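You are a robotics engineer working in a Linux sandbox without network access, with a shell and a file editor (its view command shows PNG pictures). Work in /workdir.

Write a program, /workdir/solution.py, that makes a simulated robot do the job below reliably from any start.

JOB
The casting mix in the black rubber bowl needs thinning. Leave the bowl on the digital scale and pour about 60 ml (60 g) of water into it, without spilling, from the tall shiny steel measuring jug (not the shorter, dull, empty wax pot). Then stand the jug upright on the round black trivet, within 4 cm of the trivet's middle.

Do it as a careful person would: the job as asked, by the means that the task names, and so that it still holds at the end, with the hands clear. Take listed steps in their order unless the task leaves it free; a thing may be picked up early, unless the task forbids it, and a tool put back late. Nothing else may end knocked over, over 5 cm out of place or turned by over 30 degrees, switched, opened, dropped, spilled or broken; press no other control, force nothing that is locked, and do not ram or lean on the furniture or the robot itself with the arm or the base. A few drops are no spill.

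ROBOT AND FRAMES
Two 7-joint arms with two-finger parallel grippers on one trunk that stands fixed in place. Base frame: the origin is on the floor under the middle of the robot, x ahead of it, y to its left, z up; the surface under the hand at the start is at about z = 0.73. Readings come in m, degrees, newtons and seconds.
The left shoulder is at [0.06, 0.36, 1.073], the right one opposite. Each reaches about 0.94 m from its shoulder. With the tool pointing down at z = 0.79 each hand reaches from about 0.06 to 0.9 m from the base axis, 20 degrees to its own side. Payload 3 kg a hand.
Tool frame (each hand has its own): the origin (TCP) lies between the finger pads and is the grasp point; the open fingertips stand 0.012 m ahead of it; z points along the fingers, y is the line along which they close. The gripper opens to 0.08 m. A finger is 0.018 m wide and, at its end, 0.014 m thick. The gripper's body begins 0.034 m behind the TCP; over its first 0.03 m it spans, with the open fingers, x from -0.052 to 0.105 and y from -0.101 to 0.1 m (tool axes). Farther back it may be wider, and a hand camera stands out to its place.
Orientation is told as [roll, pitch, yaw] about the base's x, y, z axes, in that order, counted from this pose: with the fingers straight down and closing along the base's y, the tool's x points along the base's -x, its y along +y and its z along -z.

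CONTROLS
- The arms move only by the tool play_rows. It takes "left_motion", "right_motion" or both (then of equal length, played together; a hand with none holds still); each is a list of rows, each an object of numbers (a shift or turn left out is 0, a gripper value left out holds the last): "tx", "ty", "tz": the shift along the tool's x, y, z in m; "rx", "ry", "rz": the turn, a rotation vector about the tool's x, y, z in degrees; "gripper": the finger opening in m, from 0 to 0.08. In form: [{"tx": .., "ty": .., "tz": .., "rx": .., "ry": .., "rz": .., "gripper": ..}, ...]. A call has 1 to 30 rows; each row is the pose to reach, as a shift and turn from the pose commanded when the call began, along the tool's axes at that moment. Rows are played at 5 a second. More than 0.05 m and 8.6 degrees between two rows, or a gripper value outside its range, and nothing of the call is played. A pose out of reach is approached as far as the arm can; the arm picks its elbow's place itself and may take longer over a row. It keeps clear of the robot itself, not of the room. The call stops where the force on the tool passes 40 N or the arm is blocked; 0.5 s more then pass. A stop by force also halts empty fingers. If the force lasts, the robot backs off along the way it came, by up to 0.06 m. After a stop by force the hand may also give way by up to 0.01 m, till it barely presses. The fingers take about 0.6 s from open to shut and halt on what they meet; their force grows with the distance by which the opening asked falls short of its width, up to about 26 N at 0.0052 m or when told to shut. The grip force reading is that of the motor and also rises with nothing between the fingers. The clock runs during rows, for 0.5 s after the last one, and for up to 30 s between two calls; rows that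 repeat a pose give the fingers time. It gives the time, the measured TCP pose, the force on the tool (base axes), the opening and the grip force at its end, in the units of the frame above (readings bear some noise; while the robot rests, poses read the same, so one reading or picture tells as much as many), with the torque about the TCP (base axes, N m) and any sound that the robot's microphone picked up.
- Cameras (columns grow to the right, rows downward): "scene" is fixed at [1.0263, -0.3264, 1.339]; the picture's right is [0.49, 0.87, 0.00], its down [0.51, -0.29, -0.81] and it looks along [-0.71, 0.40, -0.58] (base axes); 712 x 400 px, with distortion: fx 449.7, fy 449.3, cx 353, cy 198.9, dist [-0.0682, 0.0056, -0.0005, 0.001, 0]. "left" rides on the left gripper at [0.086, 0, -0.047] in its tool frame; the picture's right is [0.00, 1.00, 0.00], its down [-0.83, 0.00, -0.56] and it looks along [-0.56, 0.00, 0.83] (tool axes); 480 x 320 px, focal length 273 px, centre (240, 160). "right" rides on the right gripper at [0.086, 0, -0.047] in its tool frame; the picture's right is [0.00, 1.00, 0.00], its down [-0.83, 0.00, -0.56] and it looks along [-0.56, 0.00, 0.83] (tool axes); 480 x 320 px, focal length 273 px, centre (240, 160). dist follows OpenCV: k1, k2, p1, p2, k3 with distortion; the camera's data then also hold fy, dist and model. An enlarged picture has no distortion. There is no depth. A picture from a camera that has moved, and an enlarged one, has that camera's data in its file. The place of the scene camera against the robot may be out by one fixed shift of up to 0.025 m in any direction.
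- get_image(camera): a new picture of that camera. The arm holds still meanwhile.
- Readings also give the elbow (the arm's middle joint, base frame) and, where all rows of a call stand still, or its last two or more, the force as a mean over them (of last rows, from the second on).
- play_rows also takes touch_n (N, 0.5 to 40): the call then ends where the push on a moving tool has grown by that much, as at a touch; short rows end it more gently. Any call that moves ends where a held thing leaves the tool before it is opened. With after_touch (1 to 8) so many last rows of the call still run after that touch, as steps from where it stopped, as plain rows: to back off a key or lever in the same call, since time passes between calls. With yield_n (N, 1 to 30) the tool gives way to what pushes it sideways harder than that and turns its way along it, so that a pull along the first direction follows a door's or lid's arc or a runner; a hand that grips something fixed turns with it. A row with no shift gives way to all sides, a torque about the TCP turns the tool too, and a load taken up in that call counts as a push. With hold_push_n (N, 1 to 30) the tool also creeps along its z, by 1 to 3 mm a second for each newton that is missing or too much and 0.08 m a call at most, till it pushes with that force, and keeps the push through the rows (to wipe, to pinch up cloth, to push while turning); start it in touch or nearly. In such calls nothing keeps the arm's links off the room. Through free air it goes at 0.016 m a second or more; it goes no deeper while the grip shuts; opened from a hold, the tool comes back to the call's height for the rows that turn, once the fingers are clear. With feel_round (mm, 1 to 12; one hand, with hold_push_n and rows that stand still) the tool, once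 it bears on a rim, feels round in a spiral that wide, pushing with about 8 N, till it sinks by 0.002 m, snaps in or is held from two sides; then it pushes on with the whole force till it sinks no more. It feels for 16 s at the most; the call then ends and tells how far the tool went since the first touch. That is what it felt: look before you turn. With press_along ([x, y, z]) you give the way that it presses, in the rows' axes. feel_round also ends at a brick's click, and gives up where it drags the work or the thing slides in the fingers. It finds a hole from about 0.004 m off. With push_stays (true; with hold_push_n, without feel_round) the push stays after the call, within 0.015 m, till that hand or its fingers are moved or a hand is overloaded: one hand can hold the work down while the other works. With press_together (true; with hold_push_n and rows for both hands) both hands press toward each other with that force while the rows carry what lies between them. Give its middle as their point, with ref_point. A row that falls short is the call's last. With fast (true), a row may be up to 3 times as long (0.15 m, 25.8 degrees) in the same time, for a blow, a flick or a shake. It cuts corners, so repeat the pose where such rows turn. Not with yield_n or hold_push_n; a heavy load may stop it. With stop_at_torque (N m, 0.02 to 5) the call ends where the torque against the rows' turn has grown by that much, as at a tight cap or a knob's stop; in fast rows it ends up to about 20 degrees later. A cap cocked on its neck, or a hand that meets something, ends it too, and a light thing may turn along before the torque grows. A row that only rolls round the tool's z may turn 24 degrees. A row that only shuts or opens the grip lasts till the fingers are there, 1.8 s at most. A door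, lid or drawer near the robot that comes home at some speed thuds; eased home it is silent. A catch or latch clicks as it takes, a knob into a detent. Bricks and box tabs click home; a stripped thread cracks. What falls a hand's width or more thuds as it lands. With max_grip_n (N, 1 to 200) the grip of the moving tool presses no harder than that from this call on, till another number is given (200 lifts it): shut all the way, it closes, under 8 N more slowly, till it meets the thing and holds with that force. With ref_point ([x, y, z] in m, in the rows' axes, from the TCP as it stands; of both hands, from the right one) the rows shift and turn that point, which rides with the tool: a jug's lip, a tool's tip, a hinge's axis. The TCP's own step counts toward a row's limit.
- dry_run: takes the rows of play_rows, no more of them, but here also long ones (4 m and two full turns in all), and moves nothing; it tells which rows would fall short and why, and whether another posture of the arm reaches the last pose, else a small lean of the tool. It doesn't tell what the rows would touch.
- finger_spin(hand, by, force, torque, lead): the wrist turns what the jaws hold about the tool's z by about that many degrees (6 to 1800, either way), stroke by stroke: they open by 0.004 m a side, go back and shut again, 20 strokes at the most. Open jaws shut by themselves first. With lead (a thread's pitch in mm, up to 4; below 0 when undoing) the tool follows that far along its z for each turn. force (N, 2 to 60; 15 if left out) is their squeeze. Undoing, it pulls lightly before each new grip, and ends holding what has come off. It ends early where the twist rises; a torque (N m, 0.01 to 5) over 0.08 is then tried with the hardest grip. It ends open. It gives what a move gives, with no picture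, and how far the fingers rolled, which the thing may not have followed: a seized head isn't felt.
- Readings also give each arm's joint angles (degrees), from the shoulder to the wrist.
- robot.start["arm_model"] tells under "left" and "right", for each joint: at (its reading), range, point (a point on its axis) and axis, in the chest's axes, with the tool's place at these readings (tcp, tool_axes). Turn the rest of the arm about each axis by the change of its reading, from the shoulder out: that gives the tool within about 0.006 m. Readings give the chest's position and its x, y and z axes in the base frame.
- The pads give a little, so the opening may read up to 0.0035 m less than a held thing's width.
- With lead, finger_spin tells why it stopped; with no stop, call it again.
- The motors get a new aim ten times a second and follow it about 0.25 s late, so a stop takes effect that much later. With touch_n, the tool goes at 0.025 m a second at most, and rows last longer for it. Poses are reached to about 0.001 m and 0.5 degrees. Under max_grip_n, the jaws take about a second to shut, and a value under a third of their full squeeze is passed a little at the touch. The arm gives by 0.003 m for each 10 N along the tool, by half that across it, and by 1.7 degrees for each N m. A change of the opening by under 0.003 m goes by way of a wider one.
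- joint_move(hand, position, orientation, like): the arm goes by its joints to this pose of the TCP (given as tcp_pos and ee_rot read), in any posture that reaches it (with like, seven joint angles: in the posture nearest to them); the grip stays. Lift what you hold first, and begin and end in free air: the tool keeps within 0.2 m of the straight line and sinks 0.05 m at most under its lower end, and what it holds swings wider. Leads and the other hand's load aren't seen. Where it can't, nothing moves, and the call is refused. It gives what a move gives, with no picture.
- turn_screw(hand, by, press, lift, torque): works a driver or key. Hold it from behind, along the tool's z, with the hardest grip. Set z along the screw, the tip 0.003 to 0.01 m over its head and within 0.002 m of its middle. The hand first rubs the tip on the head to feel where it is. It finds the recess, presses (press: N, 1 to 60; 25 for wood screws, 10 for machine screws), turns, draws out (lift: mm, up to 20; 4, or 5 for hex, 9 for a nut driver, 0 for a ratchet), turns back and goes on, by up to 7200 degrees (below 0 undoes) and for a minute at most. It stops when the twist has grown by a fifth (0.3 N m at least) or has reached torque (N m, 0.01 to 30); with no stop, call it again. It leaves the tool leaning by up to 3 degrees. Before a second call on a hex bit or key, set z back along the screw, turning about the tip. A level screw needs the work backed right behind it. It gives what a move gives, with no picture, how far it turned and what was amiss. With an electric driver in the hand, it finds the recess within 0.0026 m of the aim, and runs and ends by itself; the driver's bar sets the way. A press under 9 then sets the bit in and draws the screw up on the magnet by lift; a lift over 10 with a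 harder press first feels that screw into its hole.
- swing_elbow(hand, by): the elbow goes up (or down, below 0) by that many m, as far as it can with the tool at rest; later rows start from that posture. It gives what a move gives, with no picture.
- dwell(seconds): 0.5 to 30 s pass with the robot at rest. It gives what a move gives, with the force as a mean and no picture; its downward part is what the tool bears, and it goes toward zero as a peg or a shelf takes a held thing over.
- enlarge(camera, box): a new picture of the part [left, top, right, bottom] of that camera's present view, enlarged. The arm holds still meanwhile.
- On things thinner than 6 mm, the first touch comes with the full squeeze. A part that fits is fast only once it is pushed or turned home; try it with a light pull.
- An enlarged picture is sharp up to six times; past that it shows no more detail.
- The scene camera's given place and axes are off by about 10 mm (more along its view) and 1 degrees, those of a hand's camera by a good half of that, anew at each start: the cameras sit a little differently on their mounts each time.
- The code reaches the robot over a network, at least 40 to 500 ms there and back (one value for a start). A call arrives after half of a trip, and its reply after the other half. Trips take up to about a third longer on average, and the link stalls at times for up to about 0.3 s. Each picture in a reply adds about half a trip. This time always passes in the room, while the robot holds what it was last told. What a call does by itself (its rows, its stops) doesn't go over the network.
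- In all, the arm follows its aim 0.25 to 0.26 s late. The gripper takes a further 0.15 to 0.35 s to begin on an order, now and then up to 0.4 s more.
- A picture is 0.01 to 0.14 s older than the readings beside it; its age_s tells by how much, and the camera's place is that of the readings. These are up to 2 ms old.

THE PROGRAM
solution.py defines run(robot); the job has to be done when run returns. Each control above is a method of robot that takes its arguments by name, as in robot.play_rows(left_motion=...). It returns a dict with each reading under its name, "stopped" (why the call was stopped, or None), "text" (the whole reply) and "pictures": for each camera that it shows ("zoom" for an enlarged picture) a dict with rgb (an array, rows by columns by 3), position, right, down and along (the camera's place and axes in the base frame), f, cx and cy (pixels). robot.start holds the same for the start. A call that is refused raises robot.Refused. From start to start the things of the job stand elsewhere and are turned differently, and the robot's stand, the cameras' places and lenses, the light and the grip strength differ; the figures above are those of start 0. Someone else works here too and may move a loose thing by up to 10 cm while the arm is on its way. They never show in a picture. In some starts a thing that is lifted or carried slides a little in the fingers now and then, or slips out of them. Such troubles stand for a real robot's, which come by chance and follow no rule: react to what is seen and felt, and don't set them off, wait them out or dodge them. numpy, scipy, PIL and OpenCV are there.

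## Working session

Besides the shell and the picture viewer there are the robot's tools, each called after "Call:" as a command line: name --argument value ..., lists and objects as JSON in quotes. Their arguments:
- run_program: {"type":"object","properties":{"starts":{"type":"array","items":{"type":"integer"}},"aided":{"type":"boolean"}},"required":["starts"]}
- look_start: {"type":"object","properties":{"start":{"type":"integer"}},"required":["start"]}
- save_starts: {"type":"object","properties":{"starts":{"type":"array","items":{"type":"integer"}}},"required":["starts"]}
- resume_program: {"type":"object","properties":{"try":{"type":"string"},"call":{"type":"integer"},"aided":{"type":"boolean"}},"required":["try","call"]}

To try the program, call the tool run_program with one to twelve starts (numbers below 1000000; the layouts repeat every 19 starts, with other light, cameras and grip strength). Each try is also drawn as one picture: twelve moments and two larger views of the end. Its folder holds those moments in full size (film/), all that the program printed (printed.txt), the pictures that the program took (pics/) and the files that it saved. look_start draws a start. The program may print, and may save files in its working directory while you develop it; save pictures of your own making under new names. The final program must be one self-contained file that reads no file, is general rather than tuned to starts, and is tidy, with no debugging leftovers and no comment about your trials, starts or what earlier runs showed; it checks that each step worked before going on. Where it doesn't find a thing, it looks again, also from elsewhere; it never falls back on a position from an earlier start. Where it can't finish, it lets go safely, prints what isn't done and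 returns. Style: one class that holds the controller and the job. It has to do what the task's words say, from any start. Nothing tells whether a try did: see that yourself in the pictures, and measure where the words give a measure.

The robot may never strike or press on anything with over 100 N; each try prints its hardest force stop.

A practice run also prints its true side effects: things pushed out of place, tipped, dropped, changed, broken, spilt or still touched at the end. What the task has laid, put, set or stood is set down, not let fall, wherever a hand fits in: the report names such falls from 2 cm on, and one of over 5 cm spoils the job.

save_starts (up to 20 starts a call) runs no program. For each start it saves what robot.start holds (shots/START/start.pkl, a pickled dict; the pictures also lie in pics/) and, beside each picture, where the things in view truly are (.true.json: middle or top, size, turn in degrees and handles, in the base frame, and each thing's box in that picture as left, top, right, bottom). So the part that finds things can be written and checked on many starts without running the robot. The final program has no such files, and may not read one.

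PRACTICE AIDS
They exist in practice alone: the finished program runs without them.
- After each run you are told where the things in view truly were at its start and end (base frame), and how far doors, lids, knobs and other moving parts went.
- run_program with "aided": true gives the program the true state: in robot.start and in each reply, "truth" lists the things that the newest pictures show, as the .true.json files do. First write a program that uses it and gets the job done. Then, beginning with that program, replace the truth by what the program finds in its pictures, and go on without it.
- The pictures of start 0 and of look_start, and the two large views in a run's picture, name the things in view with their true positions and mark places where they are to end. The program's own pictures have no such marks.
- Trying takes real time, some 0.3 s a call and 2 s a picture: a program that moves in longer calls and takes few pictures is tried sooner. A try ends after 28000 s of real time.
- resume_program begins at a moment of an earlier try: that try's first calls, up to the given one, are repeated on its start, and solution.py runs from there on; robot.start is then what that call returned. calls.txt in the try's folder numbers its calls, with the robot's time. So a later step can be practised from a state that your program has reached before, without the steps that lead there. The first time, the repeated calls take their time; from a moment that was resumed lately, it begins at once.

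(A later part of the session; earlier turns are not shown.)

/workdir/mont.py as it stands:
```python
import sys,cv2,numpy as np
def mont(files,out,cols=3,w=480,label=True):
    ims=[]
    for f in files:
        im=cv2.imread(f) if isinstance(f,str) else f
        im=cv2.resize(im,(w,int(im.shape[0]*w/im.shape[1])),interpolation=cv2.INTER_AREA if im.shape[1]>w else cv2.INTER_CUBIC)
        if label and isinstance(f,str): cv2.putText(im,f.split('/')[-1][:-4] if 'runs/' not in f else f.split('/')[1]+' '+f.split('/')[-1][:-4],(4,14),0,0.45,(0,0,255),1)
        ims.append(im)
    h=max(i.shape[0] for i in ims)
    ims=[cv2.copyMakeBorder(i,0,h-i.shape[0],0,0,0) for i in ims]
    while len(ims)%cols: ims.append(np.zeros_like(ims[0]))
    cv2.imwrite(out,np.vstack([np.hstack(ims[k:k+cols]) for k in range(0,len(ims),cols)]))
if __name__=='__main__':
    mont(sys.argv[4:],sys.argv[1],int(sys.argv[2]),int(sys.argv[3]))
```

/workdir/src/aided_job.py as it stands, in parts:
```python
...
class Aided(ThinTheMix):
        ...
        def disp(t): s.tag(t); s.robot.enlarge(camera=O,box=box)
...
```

Call:
run_program --starts '[40,41,42,43,44,45,46,47,48,49]'

```text
start 40: the program ran to its end; ended at 233 s after 129 calls; force stops 0; side effects: none; picture: runs/018_start40/film.png
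truly, at the start (base frame, m): steel measuring jug middle [0.584, 0.079, 0.799], turned -86.0 degrees; rubber mixing bowl middle [0.628, -0.104, 0.803], turned 92.0 degrees; trivet top [0.342, 0.158, 0.744], turned 145.0 degrees; red jar lid middle [0.515, 0.33, 0.812], turned 70.0 degrees; yellow jar lid middle [0.42, 0.365, 0.812], turned 65.0 degrees; orange jar lid middle [0.525, 0.42, 0.812], turned 82.0 degrees; wax pellet jar middle [0.515, 0.33, 0.773], turned 70.0 degrees; green jar lid middle [0.43, 0.455, 0.812], turned 90.0 degrees; wax pellet jar middle [0.42, 0.365, 0.773], turned 65.0 degrees; stirring stick middle [0.679, 0.245, 0.804], turned -110.0 degrees; stirring stick middle [0.678, 0.231, 0.804], turned -81.0 degrees; blue jar lid middle [0.32, 0.41, 0.812], turned 75.0 degrees; stirring stick middle [0.683, 0.218, 0.804], turned -52.0 degrees; stirring stick middle [0.688, 0.257, 0.804], turned -142.0 degrees; stirring stick middle [0.695, 0.21, 0.804], turned -22.0 degrees; stirring stick middle [0.701, 0.262, 0.804], turned -172.0 degrees
truly, at the end (base frame, m): steel measuring jug middle [0.332, 0.17, 0.813], turned 135.0 degrees; rubber mixing bowl middle [0.628, -0.104, 0.803], turned 92.0 degrees; wax pouring pot middle [0.507, 0.65, 0.848], turned 55.0 degrees; green jar lid middle [0.43, 0.455, 0.812], turned 90.0 degrees; purple jar lid middle [0.33, 0.5, 0.812], turned 80.0 degrees; pail handle middle [0.336, -0.683, 0.849], turned to 122.0 degrees (shut 122.0, open 0.0); orange jar lid middle [0.525, 0.42, 0.812], turned 82.0 degrees; blue jar lid middle [0.32, 0.41, 0.812], turned 75.0 degrees; powder pail middle [0.4, -0.66, 0.825], turned 110.0 degrees; yellow jar lid middle [0.42, 0.365, 0.812], turned 65.0 degrees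; wax pellet jar middle [0.43, 0.455, 0.773], turned 90.0 degrees; red pigment cap middle [0.645, -0.465, 0.825], turned 125.0 degrees; red jar lid middle [0.515, 0.33, 0.812], turned 70.0 degrees; wax pellet jar middle [0.33, 0.5, 0.773], turned 80.0 degrees; wax pellet jar middle [0.525, 0.42, 0.773], turned 82.0 degrees; wax melter middle [0.505, 0.635, 0.764], turned 90.0 degrees
truly, parts that move: tare button slides from 0 (shut) to 1 (open) mm: -0 at the start, -0 to -0 on the way, -0 at the end; unit button slides from 0 (shut) to 1 (open) mm: -0 at the start, -0 to -0 on the way, -0 at the end; power button slides from 0 (shut) to 1 (open) mm: -0 at the start, -0 to -0 on the way, -0 at the end; timer button slides from 0 (shut) to 1 (open) mm: -0 at the start, -0 to -0 on the way, -0 at the end; pail handle turns from 122 (shut) to 0 (open) degrees: 122 at the start, 122 to 122 on the way, 122 at the end
Starting afresh: the jug no longer hangs in the hand.
The scale shows 62.5 g of water added.

start 41: the program ran to its end; ended at 220 s after 129 calls; force stops 0; side effects: none; picture: runs/018_start41/film.png
truly, at the start (base frame, m): steel measuring jug middle [0.561, 0.197, 0.799], turned 63.0 degrees; rubber mixing bowl middle [0.728, -0.054, 0.803], turned 92.0 degrees; trivet top [0.438, -0.058, 0.744], turned -123.0 degrees; yellow jar lid middle [0.52, 0.415, 0.812], turned 65.0 degrees; blue jar lid middle [0.42, 0.46, 0.812], turned 75.0 degrees; red jar lid middle [0.615, 0.38, 0.812], turned 70.0 degrees; wax pellet jar middle [0.52, 0.415, 0.773], turned 65.0 degrees; green jar lid middle [0.53, 0.505, 0.812], turned 90.0 degrees; wax pellet jar middle [0.42, 0.46, 0.773], turned 75.0 degrees; wax pellet jar middle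 [0.615, 0.38, 0.773], turned 70.0 degrees; orange jar lid middle [0.625, 0.47, 0.812], turned 82.0 degrees; purple jar lid middle [0.43, 0.55, 0.812], turned 80.0 degrees; wax pellet jar middle [0.53, 0.505, 0.773], turned 90.0 degrees; trivet middle [0.438, -0.058, 0.737], turned -123.0 degrees; wax pellet jar middle [0.625, 0.47, 0.773], turned 82.0 degrees; stirring stick middle [0.778, 0.281, 0.804], turned -81.0 degrees
truly, at the end (base frame, m): steel measuring jug middle [0.43, -0.049, 0.813], turned 134.0 degrees; rubber mixing bowl middle [0.728, -0.054, 0.803], turned 92.0 degrees; pail handle middle [0.436, -0.633, 0.849], turned to 122.0 degrees (shut 122.0, open 0.0); purple jar lid middle [0.43, 0.55, 0.812], turned 80.0 degrees; blue jar lid middle [0.42, 0.46, 0.812], turned 75.0 degrees; green jar lid middle [0.53, 0.505, 0.812], turned 90.0 degrees; powder pail middle [0.5, -0.61, 0.825], turned 110.0 degrees; yellow jar lid middle [0.52, 0.415, 0.812], turned 65.0 degrees; wax pellet jar middle [0.43, 0.55, 0.773], turned 80.0 degrees; wax pellet jar middle [0.42, 0.46, 0.773], turned 75.0 degrees; wax pouring pot middle [0.607, 0.7, 0.848], turned 55.0 degrees; orange jar lid middle [0.625, 0.47, 0.812], turned 82.0 degrees; wax pellet jar middle [0.53, 0.505, 0.773], turned 90.0 degrees; red jar lid middle [0.615, 0.38, 0.812], turned 70.0 degrees; wax pellet jar middle [0.52, 0.415, 0.773], turned 65.0 degrees
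truly, parts that move: tare button slides from 0 (shut) to 1 (open) mm: -0 at the start, -0 to -0 on the way, -0 at the end; unit button slides from 0 (shut) to 1 (open) mm: -0 at the start, -0 to -0 on the way, -0 at the end; timer button slides from 0 (shut) to 1 (open) mm: -0 at the start, -0 to -0 on the way, -0 at the end; power button slides from 0 (shut) to 1 (open) mm: -0 at the start, -0 to -0 on the way, -0 at the end; pail handle turns from 122 (shut) to 0 (open) degrees: 122 at the start, 122 to 122 on the way, 122 at the end
The scale shows 61.0 g of water added.

start 42: the program ran to its end; ended at 242 s after 126 calls; force stops 0; side effects: none; picture: runs/018_start42/film.png
truly, at the start (base frame, m): steel measuring jug middle [0.675, 0.131, 0.799], turned -8.0 degrees; rubber mixing bowl middle [0.628, -0.054, 0.803], turned 92.0 degrees; trivet top [0.401, -0.129, 0.744], turned -53.0 degrees; trivet middle [0.401, -0.129, 0.737], turned -53.0 degrees; red pigment cap middle [0.645, -0.415, 0.825], turned 125.0 degrees; ribbed scale mat middle [0.626, -0.055, 0.758], turned 92.0 degrees; red jar lid middle [0.515, 0.38, 0.812], turned 70.0 degrees; yellow pigment cap middle [0.73, -0.365, 0.825], turned 100.0 degrees; stirring stick middle [0.678, 0.281, 0.804], turned -81.0 degrees; stirring stick middle [0.683, 0.268, 0.804], turned -52.0 degrees; stirring stick middle [0.679, 0.294, 0.804], turned -110.0 degrees; digital scale middle [0.655, -0.053, 0.743], turned 92.0 degrees; stirring stick middle [0.695, 0.259, 0.804], turned -22.0 degrees; stirring stick middle [0.688, 0.307, 0.804], turned -142.0 degrees; yellow jar lid middle [0.42, 0.415, 0.812], turned 65.0 degrees; stirring stick middle [0.709, 0.257, 0.804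], turned 7.0 degrees
truly, at the end (base frame, m): steel measuring jug middle [0.391, -0.119, 0.813], turned 138.0 degrees; rubber mixing bowl middle [0.628, -0.054, 0.803], turned 92.0 degrees; trivet top [0.401, -0.129, 0.744], turned -53.0 degrees; pail handle middle [0.336, -0.633, 0.849], turned to 122.0 degrees (shut 122.0, open 0.0); green jar lid middle [0.43, 0.505, 0.812], turned 90.0 degrees; purple jar lid middle [0.33, 0.55, 0.812], turned 80.0 degrees; yellow jar lid middle [0.42, 0.415, 0.812], turned 65.0 degrees; powder pail middle [0.4, -0.61, 0.825], turned 110.0 degrees; orange jar lid middle [0.525, 0.47, 0.812], turned 82.0 degrees; blue jar lid middle [0.32, 0.46, 0.812], turned 75.0 degrees; wax pouring pot middle [0.507, 0.7, 0.848], turned 55.0 degrees; red jar lid middle [0.515, 0.38, 0.812], turned 70.0 degrees; wax pellet jar middle [0.43, 0.505, 0.773], turned 90.0 degrees; wax pellet jar middle [0.33, 0.55, 0.773], turned 80.0 degrees; wax pellet jar middle [0.42, 0.415, 0.773], turned 65.0 degrees; wax pellet jar middle [0.525, 0.47, 0.773], turned 82.0 degrees
truly, parts that move: unit button slides from 0 (shut) to 1 (open) mm: -0 at the start, -0 to -0 on the way, -0 at the end; tare button slides from 0 (shut) to 1 (open) mm: -0 at the start, -0 to -0 on the way, -0 at the end; timer button slides from 0 (shut) to 1 (open) mm: -0 at the start, -0 to -0 on the way, -0 at the end; power button slides from 0 (shut) to 1 (open) mm: -0 at the start, -0 to -0 on the way, -0 at the end; pail handle turns from 122 (shut) to 0 (open) degrees: 122 at the start, 122 to 122 on the way, 122 at the end
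The scale shows 59.6 g of water added.

start 43: the program ran to its end; ended at 193 s after 106 calls; force stops 0; side effects: none; picture: runs/018_start43/film.png
truly, at the start (base frame, m): steel measuring jug middle [0.502, -0.141, 0.799], turned -27.0 degrees; rubber mixing bowl middle [0.678, -0.154, 0.803], turned 92.0 degrees; trivet top [0.402, 0.156, 0.744], turned 83.0 degrees; stirring stick middle [0.728, 0.181, 0.804], turned -81.0 degrees; stirring stick middle [0.733, 0.168, 0.804], turned -52.0 degrees; stirring stick middle [0.729, 0.194, 0.804], turned -110.0 degrees; stirring stick middle [0.745, 0.159, 0.804], turned -22.0 degrees; stirring stick middle [0.738, 0.207, 0.804], turned -142.0 degrees; stirring stick middle [0.759, 0.157, 0.804], turned 7.0 degrees; stirring stick middle [0.751, 0.212, 0.804], turned -172.0 degrees; red jar lid middle [0.565, 0.28, 0.812], turned 70.0 degrees; stirring stick middle [0.772, 0.162, 0.804], turned 37.0 degrees; stirring stick middle [0.765, 0.211, 0.804], turned 159.0 degrees; stirring stick middle [0.781, 0.175, 0.804], turned 69.0 degrees; stirring stick middle [0.776, 0.203, 0.804], turned 130.0 degrees; stirring stick middle [0.782, 0.189, 0.804], turned 99.0 degrees
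truly, at the end (base frame, m): steel measuring jug middle [0.397, 0.168, 0.813], turned 128.0 degrees; rubber mixing bowl middle [0.678, -0.154, 0.803], turned 92.0 degrees; wax pouring pot middle [0.557, 0.6, 0.848], turned 55.0 degrees; purple jar lid middle [0.38, 0.45, 0.812], turned 80.0 degrees; green jar lid middle [0.48, 0.405, 0.812], turned 90.0 degrees; pail handle middle [0.386, -0.733, 0.849], turned to 122.0 degrees (shut 122.0, open 0.0); blue jar lid middle [0.37, 0.36, 0.812], turned 75.0 degrees; wax melter plug middle [0.359, 0.725, 0.822], turned 90.0 degrees; powder pail middle [0.45, -0.71, 0.825], turned 110.0 degrees; wax pellet jar middle [0.38, 0.45, 0.773], turned 80.0 degrees; yellow jar lid middle [0.47, 0.315, 0.812], turned 65.0 degrees; orange jar lid middle [0.575, 0.37, 0.812], turned 82.0 degrees; wax pellet jar middle [0.48, 0.405, 0.773], turned 90.0 degrees; wax melter middle [0.555, 0.585, 0.764], turned 90.0 degrees; wax pellet jar middle [0.37, 0.36, 0.773], turned 75.0 degrees; red pigment cap middle [0.695, -0.515, 0.825], turned 125.0 degrees
truly, parts that move: power button slides from 0 (shut) to 1 (open) mm: -0 at the start, -0 to -0 on the way, -0 at the end; unit button slides from 0 (shut) to 1 (open) mm: -0 at the start, -0 to -0 on the way, -0 at the end; timer button slides from 0 (shut) to 1 (open) mm: -0 at the start, -0 to -0 on the way, -0 at the end; tare button slides from 0 (shut) to 1 (open) mm: -0 at the start, -0 to -0 on the way, -0 at the end; pail handle turns from 122 (shut) to 0 (open) degrees: 122 at the start, 122 to 122 on the way, 122 at the end
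The scale shows 61.2 g of water added.

start 44: the program ran to its end; ended at 283 s after 146 calls; force stops 0; side effects: none; picture: runs/018_start44/film.png
truly, at the start (base frame, m): steel measuring jug middle [0.375, 0.094, 0.799], turned 52.0 degrees; rubber mixing bowl middle [0.628, -0.154, 0.803], turned 92.0 degrees; trivet top [0.378, -0.107, 0.744], turned -98.0 degrees; red jar lid middle [0.515, 0.28, 0.812], turned 70.0 degrees; stirring stick middle [0.678, 0.181, 0.804], turned -81.0 degrees; stirring stick middle [0.679, 0.195, 0.804], turned -110.0 degrees; stirring stick middle [0.683, 0.168, 0.804], turned -52.0 degrees; yellow jar lid middle [0.42, 0.315, 0.812], turned 65.0 degrees; stirring stick middle [0.688, 0.207, 0.804], turned -142.0 degrees; stirring stick middle [0.695, 0.16, 0.804], turned -22.0 degrees; orange jar lid middle [0.525, 0.37, 0.812], turned 82.0 degrees; stirring stick middle [0.701, 0.212, 0.804], turned -172.0 degrees; stirring stick middle [0.708, 0.157, 0.804], turned 7.0 degrees; stirring stick middle [0.715, 0.211, 0.804], turned 159.0 degrees; stirring stick middle [0.722, 0.162, 0.804], turned 37.0 degrees; stirring stick middle [0.726, 0.203, 0.804], turned 130.0 degrees
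truly, at the end (base frame, m): steel measuring jug middle [0.371, -0.094, 0.813], turned 129.0 degrees; rubber mixing bowl middle [0.628, -0.154, 0.803], turned 92.0 degrees; wax pouring pot middle [0.507, 0.6, 0.848], turned 55.0 degrees; purple jar lid middle [0.33, 0.45, 0.812], turned 80.0 degrees; green jar lid middle [0.43, 0.405, 0.812], turned 90.0 degrees; pail handle middle [0.336, -0.733, 0.849], turned to 122.0 degrees (shut 122.0, open 0.0); orange jar lid middle [0.525, 0.37, 0.812], turned 82.0 degrees; blue jar lid middle [0.32, 0.36, 0.812], turned 75.0 degrees; powder pail middle [0.4, -0.71, 0.825], turned 110.0 degrees; red pigment cap middle [0.645, -0.515, 0.825], turned 125.0 degrees; yellow jar lid middle [0.42, 0.315, 0.812], turned 65.0 degrees; wax melter plug middle [0.309, 0.725, 0.822], turned 90.0 degrees; wax melter middle [0.505, 0.585, 0.764], turned 90.0 degrees; wax pellet jar middle [0.33, 0.45, 0.773], turned 80.0 degrees; wax pellet jar middle [0.43, 0.405, 0.773], turned 90.0 degrees; red jar lid middle [0.515, 0.28, 0.812], turned 70.0 degrees
truly, parts that move: tare button slides from 0 (shut) to 1 (open) mm: -0 at the start, -0 to -0 on the way, -0 at the end; unit button slides from 0 (shut) to 1 (open) mm: -0 at the start, -0 to -0 on the way, -0 at the end; power button slides from 0 (shut) to 1 (open) mm: -0 at the start, -0 to -0 on the way, -0 at the end; timer button slides from 0 (shut) to 1 (open) mm: -0 at the start, -0 to -0 on the way, -0 at the end; pail handle turns from 122 (shut) to 0 (open) degrees: 122 at the start, 122 to 122 on the way, 122 at the end
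Starting afresh: the jug no longer hangs in the hand.
Starting afresh: the jug no longer hangs in the hand.
The scale shows 59.2 g of water added.

start 45: the program ran to its end; ended at 164 s after 92 calls; force stops 0; side effects: none; picture: runs/018_start45/film.png
truly, at the start (base frame, m): steel measuring jug middle [0.59, 0.163, 0.799], turned 127.0 degrees; rubber mixing bowl middle [0.678, -0.104, 0.803], turned 92.0 degrees; trivet top [0.482, -0.14, 0.744], turned -38.0 degrees; trivet middle [0.482, -0.14, 0.737], turned -38.0 degrees; ribbed scale mat middle [0.676, -0.105, 0.758], turned 92.0 degrees; red jar lid middle [0.565, 0.33, 0.812], turned 70.0 degrees; red pigment cap middle [0.695, -0.465, 0.825], turned 125.0 degrees; digital scale middle [0.705, -0.103, 0.743], turned 92.0 degrees; stirring stick middle [0.728, 0.231, 0.804], turned -81.0 degrees; stirring stick middle [0.733, 0.218, 0.804], turned -52.0 degrees; yellow pigment cap middle [0.78, -0.415, 0.825], turned 100.0 degrees; stirring stick middle [0.729, 0.244, 0.804], turned -110.0 degrees; stirring stick middle [0.745, 0.209, 0.804], turned -22.0 degrees; stirring stick middle [0.738, 0.257, 0.804], turned -142.0 degrees; stirring stick middle [0.759, 0.207, 0.804], turned 7.0 degrees; unit button middle [0.769, -0.148, 0.751], slid to -0.0 (shut 0.0, open 0.001)
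truly, at the end (base frame, m): steel measuring jug middle [0.476, -0.132, 0.813], turned 132.0 degrees; rubber mixing bowl middle [0.678, -0.104, 0.803], turned 92.0 degrees; purple jar lid middle [0.38, 0.5, 0.812], turned 80.0 degrees; pail handle middle [0.386, -0.683, 0.849], turned to 122.0 degrees (shut 122.0, open 0.0); green jar lid middle [0.48, 0.455, 0.812], turned 90.0 degrees; blue jar lid middle [0.37, 0.41, 0.812], turned 75.0 degrees; yellow jar lid middle [0.47, 0.365, 0.812], turned 65.0 degrees; powder pail middle [0.45, -0.66, 0.825], turned 110.0 degrees; wax pellet jar middle [0.38, 0.5, 0.773], turned 80.0 degrees; wax pellet jar middle [0.48, 0.455, 0.773], turned 90.0 degrees; wax pellet jar middle [0.37, 0.41, 0.773], turned 75.0 degrees; red jar lid middle [0.565, 0.33, 0.812], turned 70.0 degrees; wax pellet jar middle [0.47, 0.365, 0.773], turned 65.0 degrees
truly, parts that move: unit button slides from 0 (shut) to 1 (open) mm: -0 at the start, -0 to -0 on the way, -0 at the end; tare button slides from 0 (shut) to 1 (open) mm: -0 at the start, -0 to -0 on the way, -0 at the end; power button slides from 0 (shut) to 1 (open) mm: -0 at the start, -0 to -0 on the way, -0 at the end; timer button slides from 0 (shut) to 1 (open) mm: -0 at the start, -0 to -0 on the way, -0 at the end; pail handle turns from 122 (shut) to 0 (open) degrees: 122 at the start, 122 to 122 on the way, 122 at the end
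The scale shows 59.4 g of water added.

start 46: the program ran to its end; ended at 160 s after 94 calls; force stops 0; side effects: none; picture: runs/018_start46/film.png
truly, at the start (base frame, m): steel measuring jug middle [0.429, -0.091, 0.799], turned 154.0 degrees; rubber mixing bowl middle [0.678, -0.104, 0.803], turned 92.0 degrees; trivet top [0.375, 0.192, 0.744], turned -120.0 degrees; red jar lid middle [0.565, 0.33, 0.812], turned 70.0 degrees; yellow jar lid middle [0.47, 0.365, 0.812], turned 65.0 degrees; stirring stick middle [0.728, 0.231, 0.804], turned -81.0 degrees; stirring stick middle [0.729, 0.245, 0.804], turned -110.0 degrees; stirring stick middle [0.733, 0.218, 0.804], turned -52.0 degrees; orange jar lid middle [0.575, 0.42, 0.812], turned 82.0 degrees; stirring stick middle [0.738, 0.257, 0.804], turned -142.0 degrees; stirring stick middle [0.745, 0.21, 0.804], turned -22.0 degrees; wax pellet jar middle [0.565, 0.33, 0.773], turned 70.0 degrees; stirring stick middle [0.751, 0.263, 0.804], turned -172.0 degrees; stirring stick middle [0.758, 0.207, 0.804], turned 7.0 degrees; stirring stick middle [0.765, 0.261, 0.804], turned 159.0 degrees; stirring stick middle [0.772, 0.212, 0.804], turned 37.0 degrees
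truly, at the end (base frame, m): steel measuring jug middle [0.367, 0.206, 0.813], turned 131.0 degrees; rubber mixing bowl middle [0.678, -0.104, 0.803], turned 92.0 degrees; pail handle middle [0.386, -0.683, 0.849], turned to 122.0 degrees (shut 122.0, open 0.0); purple jar lid middle [0.38, 0.5, 0.812], turned 80.0 degrees; green jar lid middle [0.48, 0.455, 0.812], turned 90.0 degrees; wax pouring pot middle [0.557, 0.65, 0.848], turned 55.0 degrees; blue jar lid middle [0.37, 0.41, 0.812], turned 75.0 degrees; powder pail middle [0.45, -0.66, 0.825], turned 110.0 degrees; yellow jar lid middle [0.47, 0.365, 0.812], turned 65.0 degrees; orange jar lid middle [0.575, 0.42, 0.812], turned 82.0 degrees; wax pellet jar middle [0.38, 0.5, 0.773], turned 80.0 degrees; wax pellet jar middle [0.48, 0.455, 0.773], turned 90.0 degrees; wax pellet jar middle [0.37, 0.41, 0.773], turned 75.0 degrees; red jar lid middle [0.565, 0.33, 0.812], turned 70.0 degrees; wax melter plug middle [0.359, 0.775, 0.822], turned 90.0 degrees; wax pellet jar middle [0.47, 0.365, 0.773], turned 65.0 degrees
truly, parts that move: tare button slides from 0 (shut) to 1 (open) mm: -0 at the start, -0 to -0 on the way, -0 at the end; unit button slides from 0 (shut) to 1 (open) mm: -0 at the start, -0 to -0 on the way, -0 at the end; power button slides from 0 (shut) to 1 (open) mm: -0 at the start, -0 to -0 on the way, -0 at the end; timer button slides from 0 (shut) to 1 (open) mm: -0 at the start, -0 to -0 on the way, -0 at the end; pail handle turns from 122 (shut) to 0 (open) degrees: 122 at the start, 122 to 122 on the way, 122 at the end
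The scale shows 61.1 g of water added.

start 47: the program ran to its end; ended at 181 s after 90 calls; force stops 0; side effects: none; picture: runs/018_start47/film.png
truly, at the start (base frame, m): steel measuring jug middle [0.568, 0.141, 0.799], turned 100.0 degrees; rubber mixing bowl middle [0.678, -0.054, 0.803], turned 92.0 degrees; trivet top [0.357, -0.155, 0.744], turned -177.0 degrees; red pigment cap middle [0.695, -0.415, 0.825], turned 125.0 degrees; yellow pigment cap middle [0.78, -0.365, 0.825], turned 100.0 degrees; red jar lid middle [0.565, 0.38, 0.812], turned 70.0 degrees; stirring stick middle [0.728, 0.281, 0.804], turned -81.0 degrees; stirring stick middle [0.729, 0.295, 0.804], turned -110.0 degrees; stirring stick middle [0.733, 0.268, 0.804], turned -52.0 degrees; stirring stick middle [0.738, 0.307, 0.804], turned -142.0 degrees; stirring stick middle [0.745, 0.26, 0.804], turned -22.0 degrees; stirring stick middle [0.751, 0.313, 0.804], turned -172.0 degrees; stirring stick middle [0.758, 0.257, 0.804], turned 7.0 degrees; stirring stick middle [0.765, 0.311, 0.804], turned 159.0 degrees; stirring stick middle [0.772, 0.262, 0.804], turned 37.0 degrees; stirring stick middle [0.776, 0.303, 0.804], turned 130.0 degrees
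truly, at the end (base frame, m): steel measuring jug middle [0.35, -0.146, 0.813], turned 137.0 degrees; rubber mixing bowl middle [0.678, -0.054, 0.803], turned 92.0 degrees; pail handle middle [0.386, -0.633, 0.849], turned to 122.0 degrees (shut 122.0, open 0.0); powder pail middle [0.45, -0.61, 0.825], turned 110.0 degrees
truly, parts that move: unit button slides from 0 (shut) to 1 (open) mm: -0 at the start, -0 to -0 on the way, -0 at the end; timer button slides from 0 (shut) to 1 (open) mm: -0 at the start, -0 to -0 on the way, -0 at the end; power button slides from 0 (shut) to 1 (open) mm: -0 at the start, -0 to -0 on the way, -0 at the end; tare button slides from 0 (shut) to 1 (open) mm: -0 at the start, -0 to -0 on the way, -0 at the end; pail handle turns from 122 (shut) to 0 (open) degrees: 122 at the start, 122 to 122 on the way, 122 at the end
The scale shows 59.9 g of water added.

start 48: the program ran to its end; ended at 164 s after 92 calls; force stops 0; side effects: none; picture: runs/018_start48/film.png
truly, at the start (base frame, m): steel measuring jug middle [0.681, 0.095, 0.799], turned 170.0 degrees; rubber mixing bowl middle [0.728, -0.054, 0.803], turned 92.0 degrees; trivet top [0.473, 0.158, 0.744], turned 93.0 degrees; red jar lid middle [0.615, 0.38, 0.812], turned 70.0 degrees; yellow jar lid middle [0.52, 0.415, 0.812], turned 65.0 degrees; ribbed scale mat middle [0.726, -0.054, 0.758], turned 92.0 degrees; red pigment cap middle [0.745, -0.415, 0.825], turned 125.0 degrees; yellow pigment cap middle [0.83, -0.365, 0.825], turned 100.0 degrees; orange jar lid middle [0.625, 0.47, 0.812], turned 82.0 degrees; digital scale middle [0.755, -0.053, 0.743], turned 92.0 degrees; stirring stick middle [0.778, 0.281, 0.804],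 turned -81.0 degrees; stirring stick middle [0.779, 0.295, 0.804], turned -110.0 degrees; stirring stick middle [0.783, 0.268, 0.804], turned -52.0 degrees; stirring stick middle [0.788, 0.307, 0.804], turned -142.0 degrees; wax pellet jar middle [0.615, 0.38, 0.773], turned 70.0 degrees; unit button middle [0.819, -0.098, 0.751], slid to -0.0 (shut 0.0, open 0.001)
truly, at the end (base frame, m): steel measuring jug middle [0.464, 0.167, 0.813], turned 135.0 degrees; rubber mixing bowl middle [0.728, -0.054, 0.803], turned 92.0 degrees; pail handle middle [0.436, -0.633, 0.849], turned to 122.0 degrees (shut 122.0, open 0.0); purple jar lid middle [0.43, 0.55, 0.812], turned 80.0 degrees; blue jar lid middle [0.42, 0.46, 0.812], turned 75.0 degrees; green jar lid middle [0.53, 0.505, 0.812], turned 90.0 degrees; powder pail middle [0.5, -0.61, 0.825], turned 110.0 degrees; yellow jar lid middle [0.52, 0.415, 0.812], turned 65.0 degrees; wax pellet jar middle [0.43, 0.55, 0.773], turned 80.0 degrees; wax pellet jar middle [0.42, 0.46, 0.773], turned 75.0 degrees; wax pouring pot middle [0.607, 0.7, 0.848], turned 55.0 degrees; orange jar lid middle [0.625, 0.47, 0.812], turned 82.0 degrees; wax pellet jar middle [0.53, 0.505, 0.773], turned 90.0 degrees; red jar lid middle [0.615, 0.38, 0.812], turned 70.0 degrees; wax pellet jar middle [0.52, 0.415, 0.773], turned 65.0 degrees
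truly, parts that move: unit button slides from 0 (shut) to 1 (open) mm: -0 at the start, -0 to -0 on the way, -0 at the end; tare button slides from 0 (shut) to 1 (open) mm: -0 at the start, -0 to -0 on the way, -0 at the end; power button slides from 0 (shut) to 1 (open) mm: -0 at the start, -0 to -0 on the way, -0 at the end; timer button slides from 0 (shut) to 1 (open) mm: -0 at the start, -0 to -0 on the way, -0 at the end; pail handle turns from 122 (shut) to 0 (open) degrees: 122 at the start, 122 to 122 on the way, 122 at the end
The scale shows 61.0 g of water added.

start 49: the program ran to its end; ended at 223 s after 119 calls; force stops 0; side effects: none; picture: runs/018_start49/film.png
truly, at the start (base frame, m): steel measuring jug middle [0.663, 0.095, 0.799], turned 96.0 degrees; rubber mixing bowl middle [0.728, -0.154, 0.803], turned 92.0 degrees; trivet top [0.401, -0.036, 0.744], turned -5.0 degrees; red jar lid middle [0.615, 0.28, 0.812], turned 70.0 degrees; yellow jar lid middle [0.52, 0.315, 0.812], turned 65.0 degrees; blue jar lid middle [0.42, 0.36, 0.812], turned 75.0 degrees; wax pellet jar middle [0.615, 0.28, 0.773], turned 70.0 degrees; ribbed scale mat middle [0.726, -0.155, 0.758], turned 92.0 degrees; wax pellet jar middle [0.52, 0.315, 0.773], turned 65.0 degrees; orange jar lid middle [0.625, 0.37, 0.812], turned 82.0 degrees; green jar lid middle [0.53, 0.405, 0.812], turned 90.0 degrees; red pigment cap middle [0.745, -0.515, 0.825], turned 125.0 degrees; digital scale middle [0.755, -0.153, 0.743], turned 92.0 degrees; stirring stick middle [0.778, 0.181, 0.804], turned -81.0 degrees; stirring stick middle [0.779, 0.194, 0.804], turned -110.0 degrees; stirring stick middle [0.783, 0.168, 0.804], turned -52.0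 degrees
truly, at the end (base frame, m): steel measuring jug middle [0.394, -0.024, 0.813], turned 127.0 degrees; rubber mixing bowl middle [0.728, -0.154, 0.803], turned 92.0 degrees; purple jar lid middle [0.43, 0.45, 0.812], turned 80.0 degrees; pail handle middle [0.436, -0.733, 0.849], turned to 122.0 degrees (shut 122.0, open 0.0); wax pouring pot middle [0.607, 0.6, 0.848], turned 55.0 degrees; blue jar lid middle [0.42, 0.36, 0.812], turned 75.0 degrees; green jar lid middle [0.53, 0.405, 0.812], turned 90.0 degrees; wax melter plug middle [0.409, 0.725, 0.822], turned 90.0 degrees; wax pellet jar middle [0.43, 0.45, 0.773], turned 80.0 degrees; powder pail middle [0.5, -0.71, 0.825], turned 110.0 degrees; yellow jar lid middle [0.52, 0.315, 0.812], turned 65.0 degrees; wax pellet jar middle [0.42, 0.36, 0.773], turned 75.0 degrees; wax pellet jar middle [0.53, 0.405, 0.773], turned 90.0 degrees; orange jar lid middle [0.625, 0.37, 0.812], turned 82.0 degrees
truly, parts that move: tare button slides from 0 (shut) to 1 (open) mm: -0 at the start, -0 to -0 on the way, -0 at the end; unit button slides from 0 (shut) to 1 (open) mm: -0 at the start, -0 to -0 on the way, -0 at the end; power button slides from 0 (shut) to 1 (open) mm: -0 at the start, -0 to -0 on the way, -0 at the end; timer button slides from 0 (shut) to 1 (open) mm: -0 at the start, -0 to -0 on the way, -0 at the end; pail handle turns from 122 (shut) to 0 (open) degrees: 122 at the start, 122 to 122 on the way, 122 at the end
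The scale shows 60.8 g of water added.
```

```bash
cd /workdir && ls runs/018_start40 runs/018_start40/pics | head -60 | tr '\n' ' '; cat > verify.py <<'E'
import glob,sys,cv2,numpy as np
from mont import mont
ims=[];ends=[]
for d in sorted(glob.glob('runs/'+sys.argv[1])):
    z=sorted(glob.glob(d+'/pics/*zoom*.png'))
    for f,t in((z[0],'first'),(z[-1],'last')):
        im=cv2.imread(f); im=cv2.rotate(im,cv2.ROTATE_90_CLOCKWISE if len(sys.argv)>2 else cv2.ROTATE_90_COUNTERCLOCKWISE); im=cv2.resize(im,(200,int(200*im.shape[0]/im.shape[1])),interpolation=cv2.INTER_AREA)
        im=im[60:-60].copy(); cv2.putText(im,d[-2:]+' '+t,(4,16),0,0.55,(0,0,255),2); ims.append(im)
    im=cv2.imread(d+'/film.png')[410:590,960:1280].copy(); cv2.putText(im,d[-2:],(4,20),0,0.7,(0,0,255),2); ends.append(im)
mont(ims,'v/disp.png',6,220); mont(ends,'v/ends.png',4,400)
E
python verify.py '018_*'
```

```text
runs/018_start40: calls.txt film film.png pics printed.txt solution.py  runs/018_start40/pics: 000_left.json 000_left.png 000_right.json 000_right.png 000_scene.json 000_scene.png 002_left.json 002_left.png 003_right.json 003_right.png 008_right.json 008_right.png 012_right.json 012_right.png 015_right.json 015_right.png 019_right.json 019_right.png 023_right.json 023_right.png 026_right.json 026_right.png 029_right.json 029_right.png 051_left.json 051_left.png 052_zoom.json 052_zoom.png 054_zoom.json 054_zoom.png 068_right.json 068_right.png 072_right.json 072_right.png 075_right.json 075_right.png 093_left.json 093_left.png 094_zoom.json 094_zoom.png 096_zoom.json 096_zoom.png 104_zoom.json 104_zoom.png 106_zoom.json 106_zoom.png 110_zoom.json 110_zoom.png 112_zoom.json 112_zoom.png 116_zoom.json 
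```

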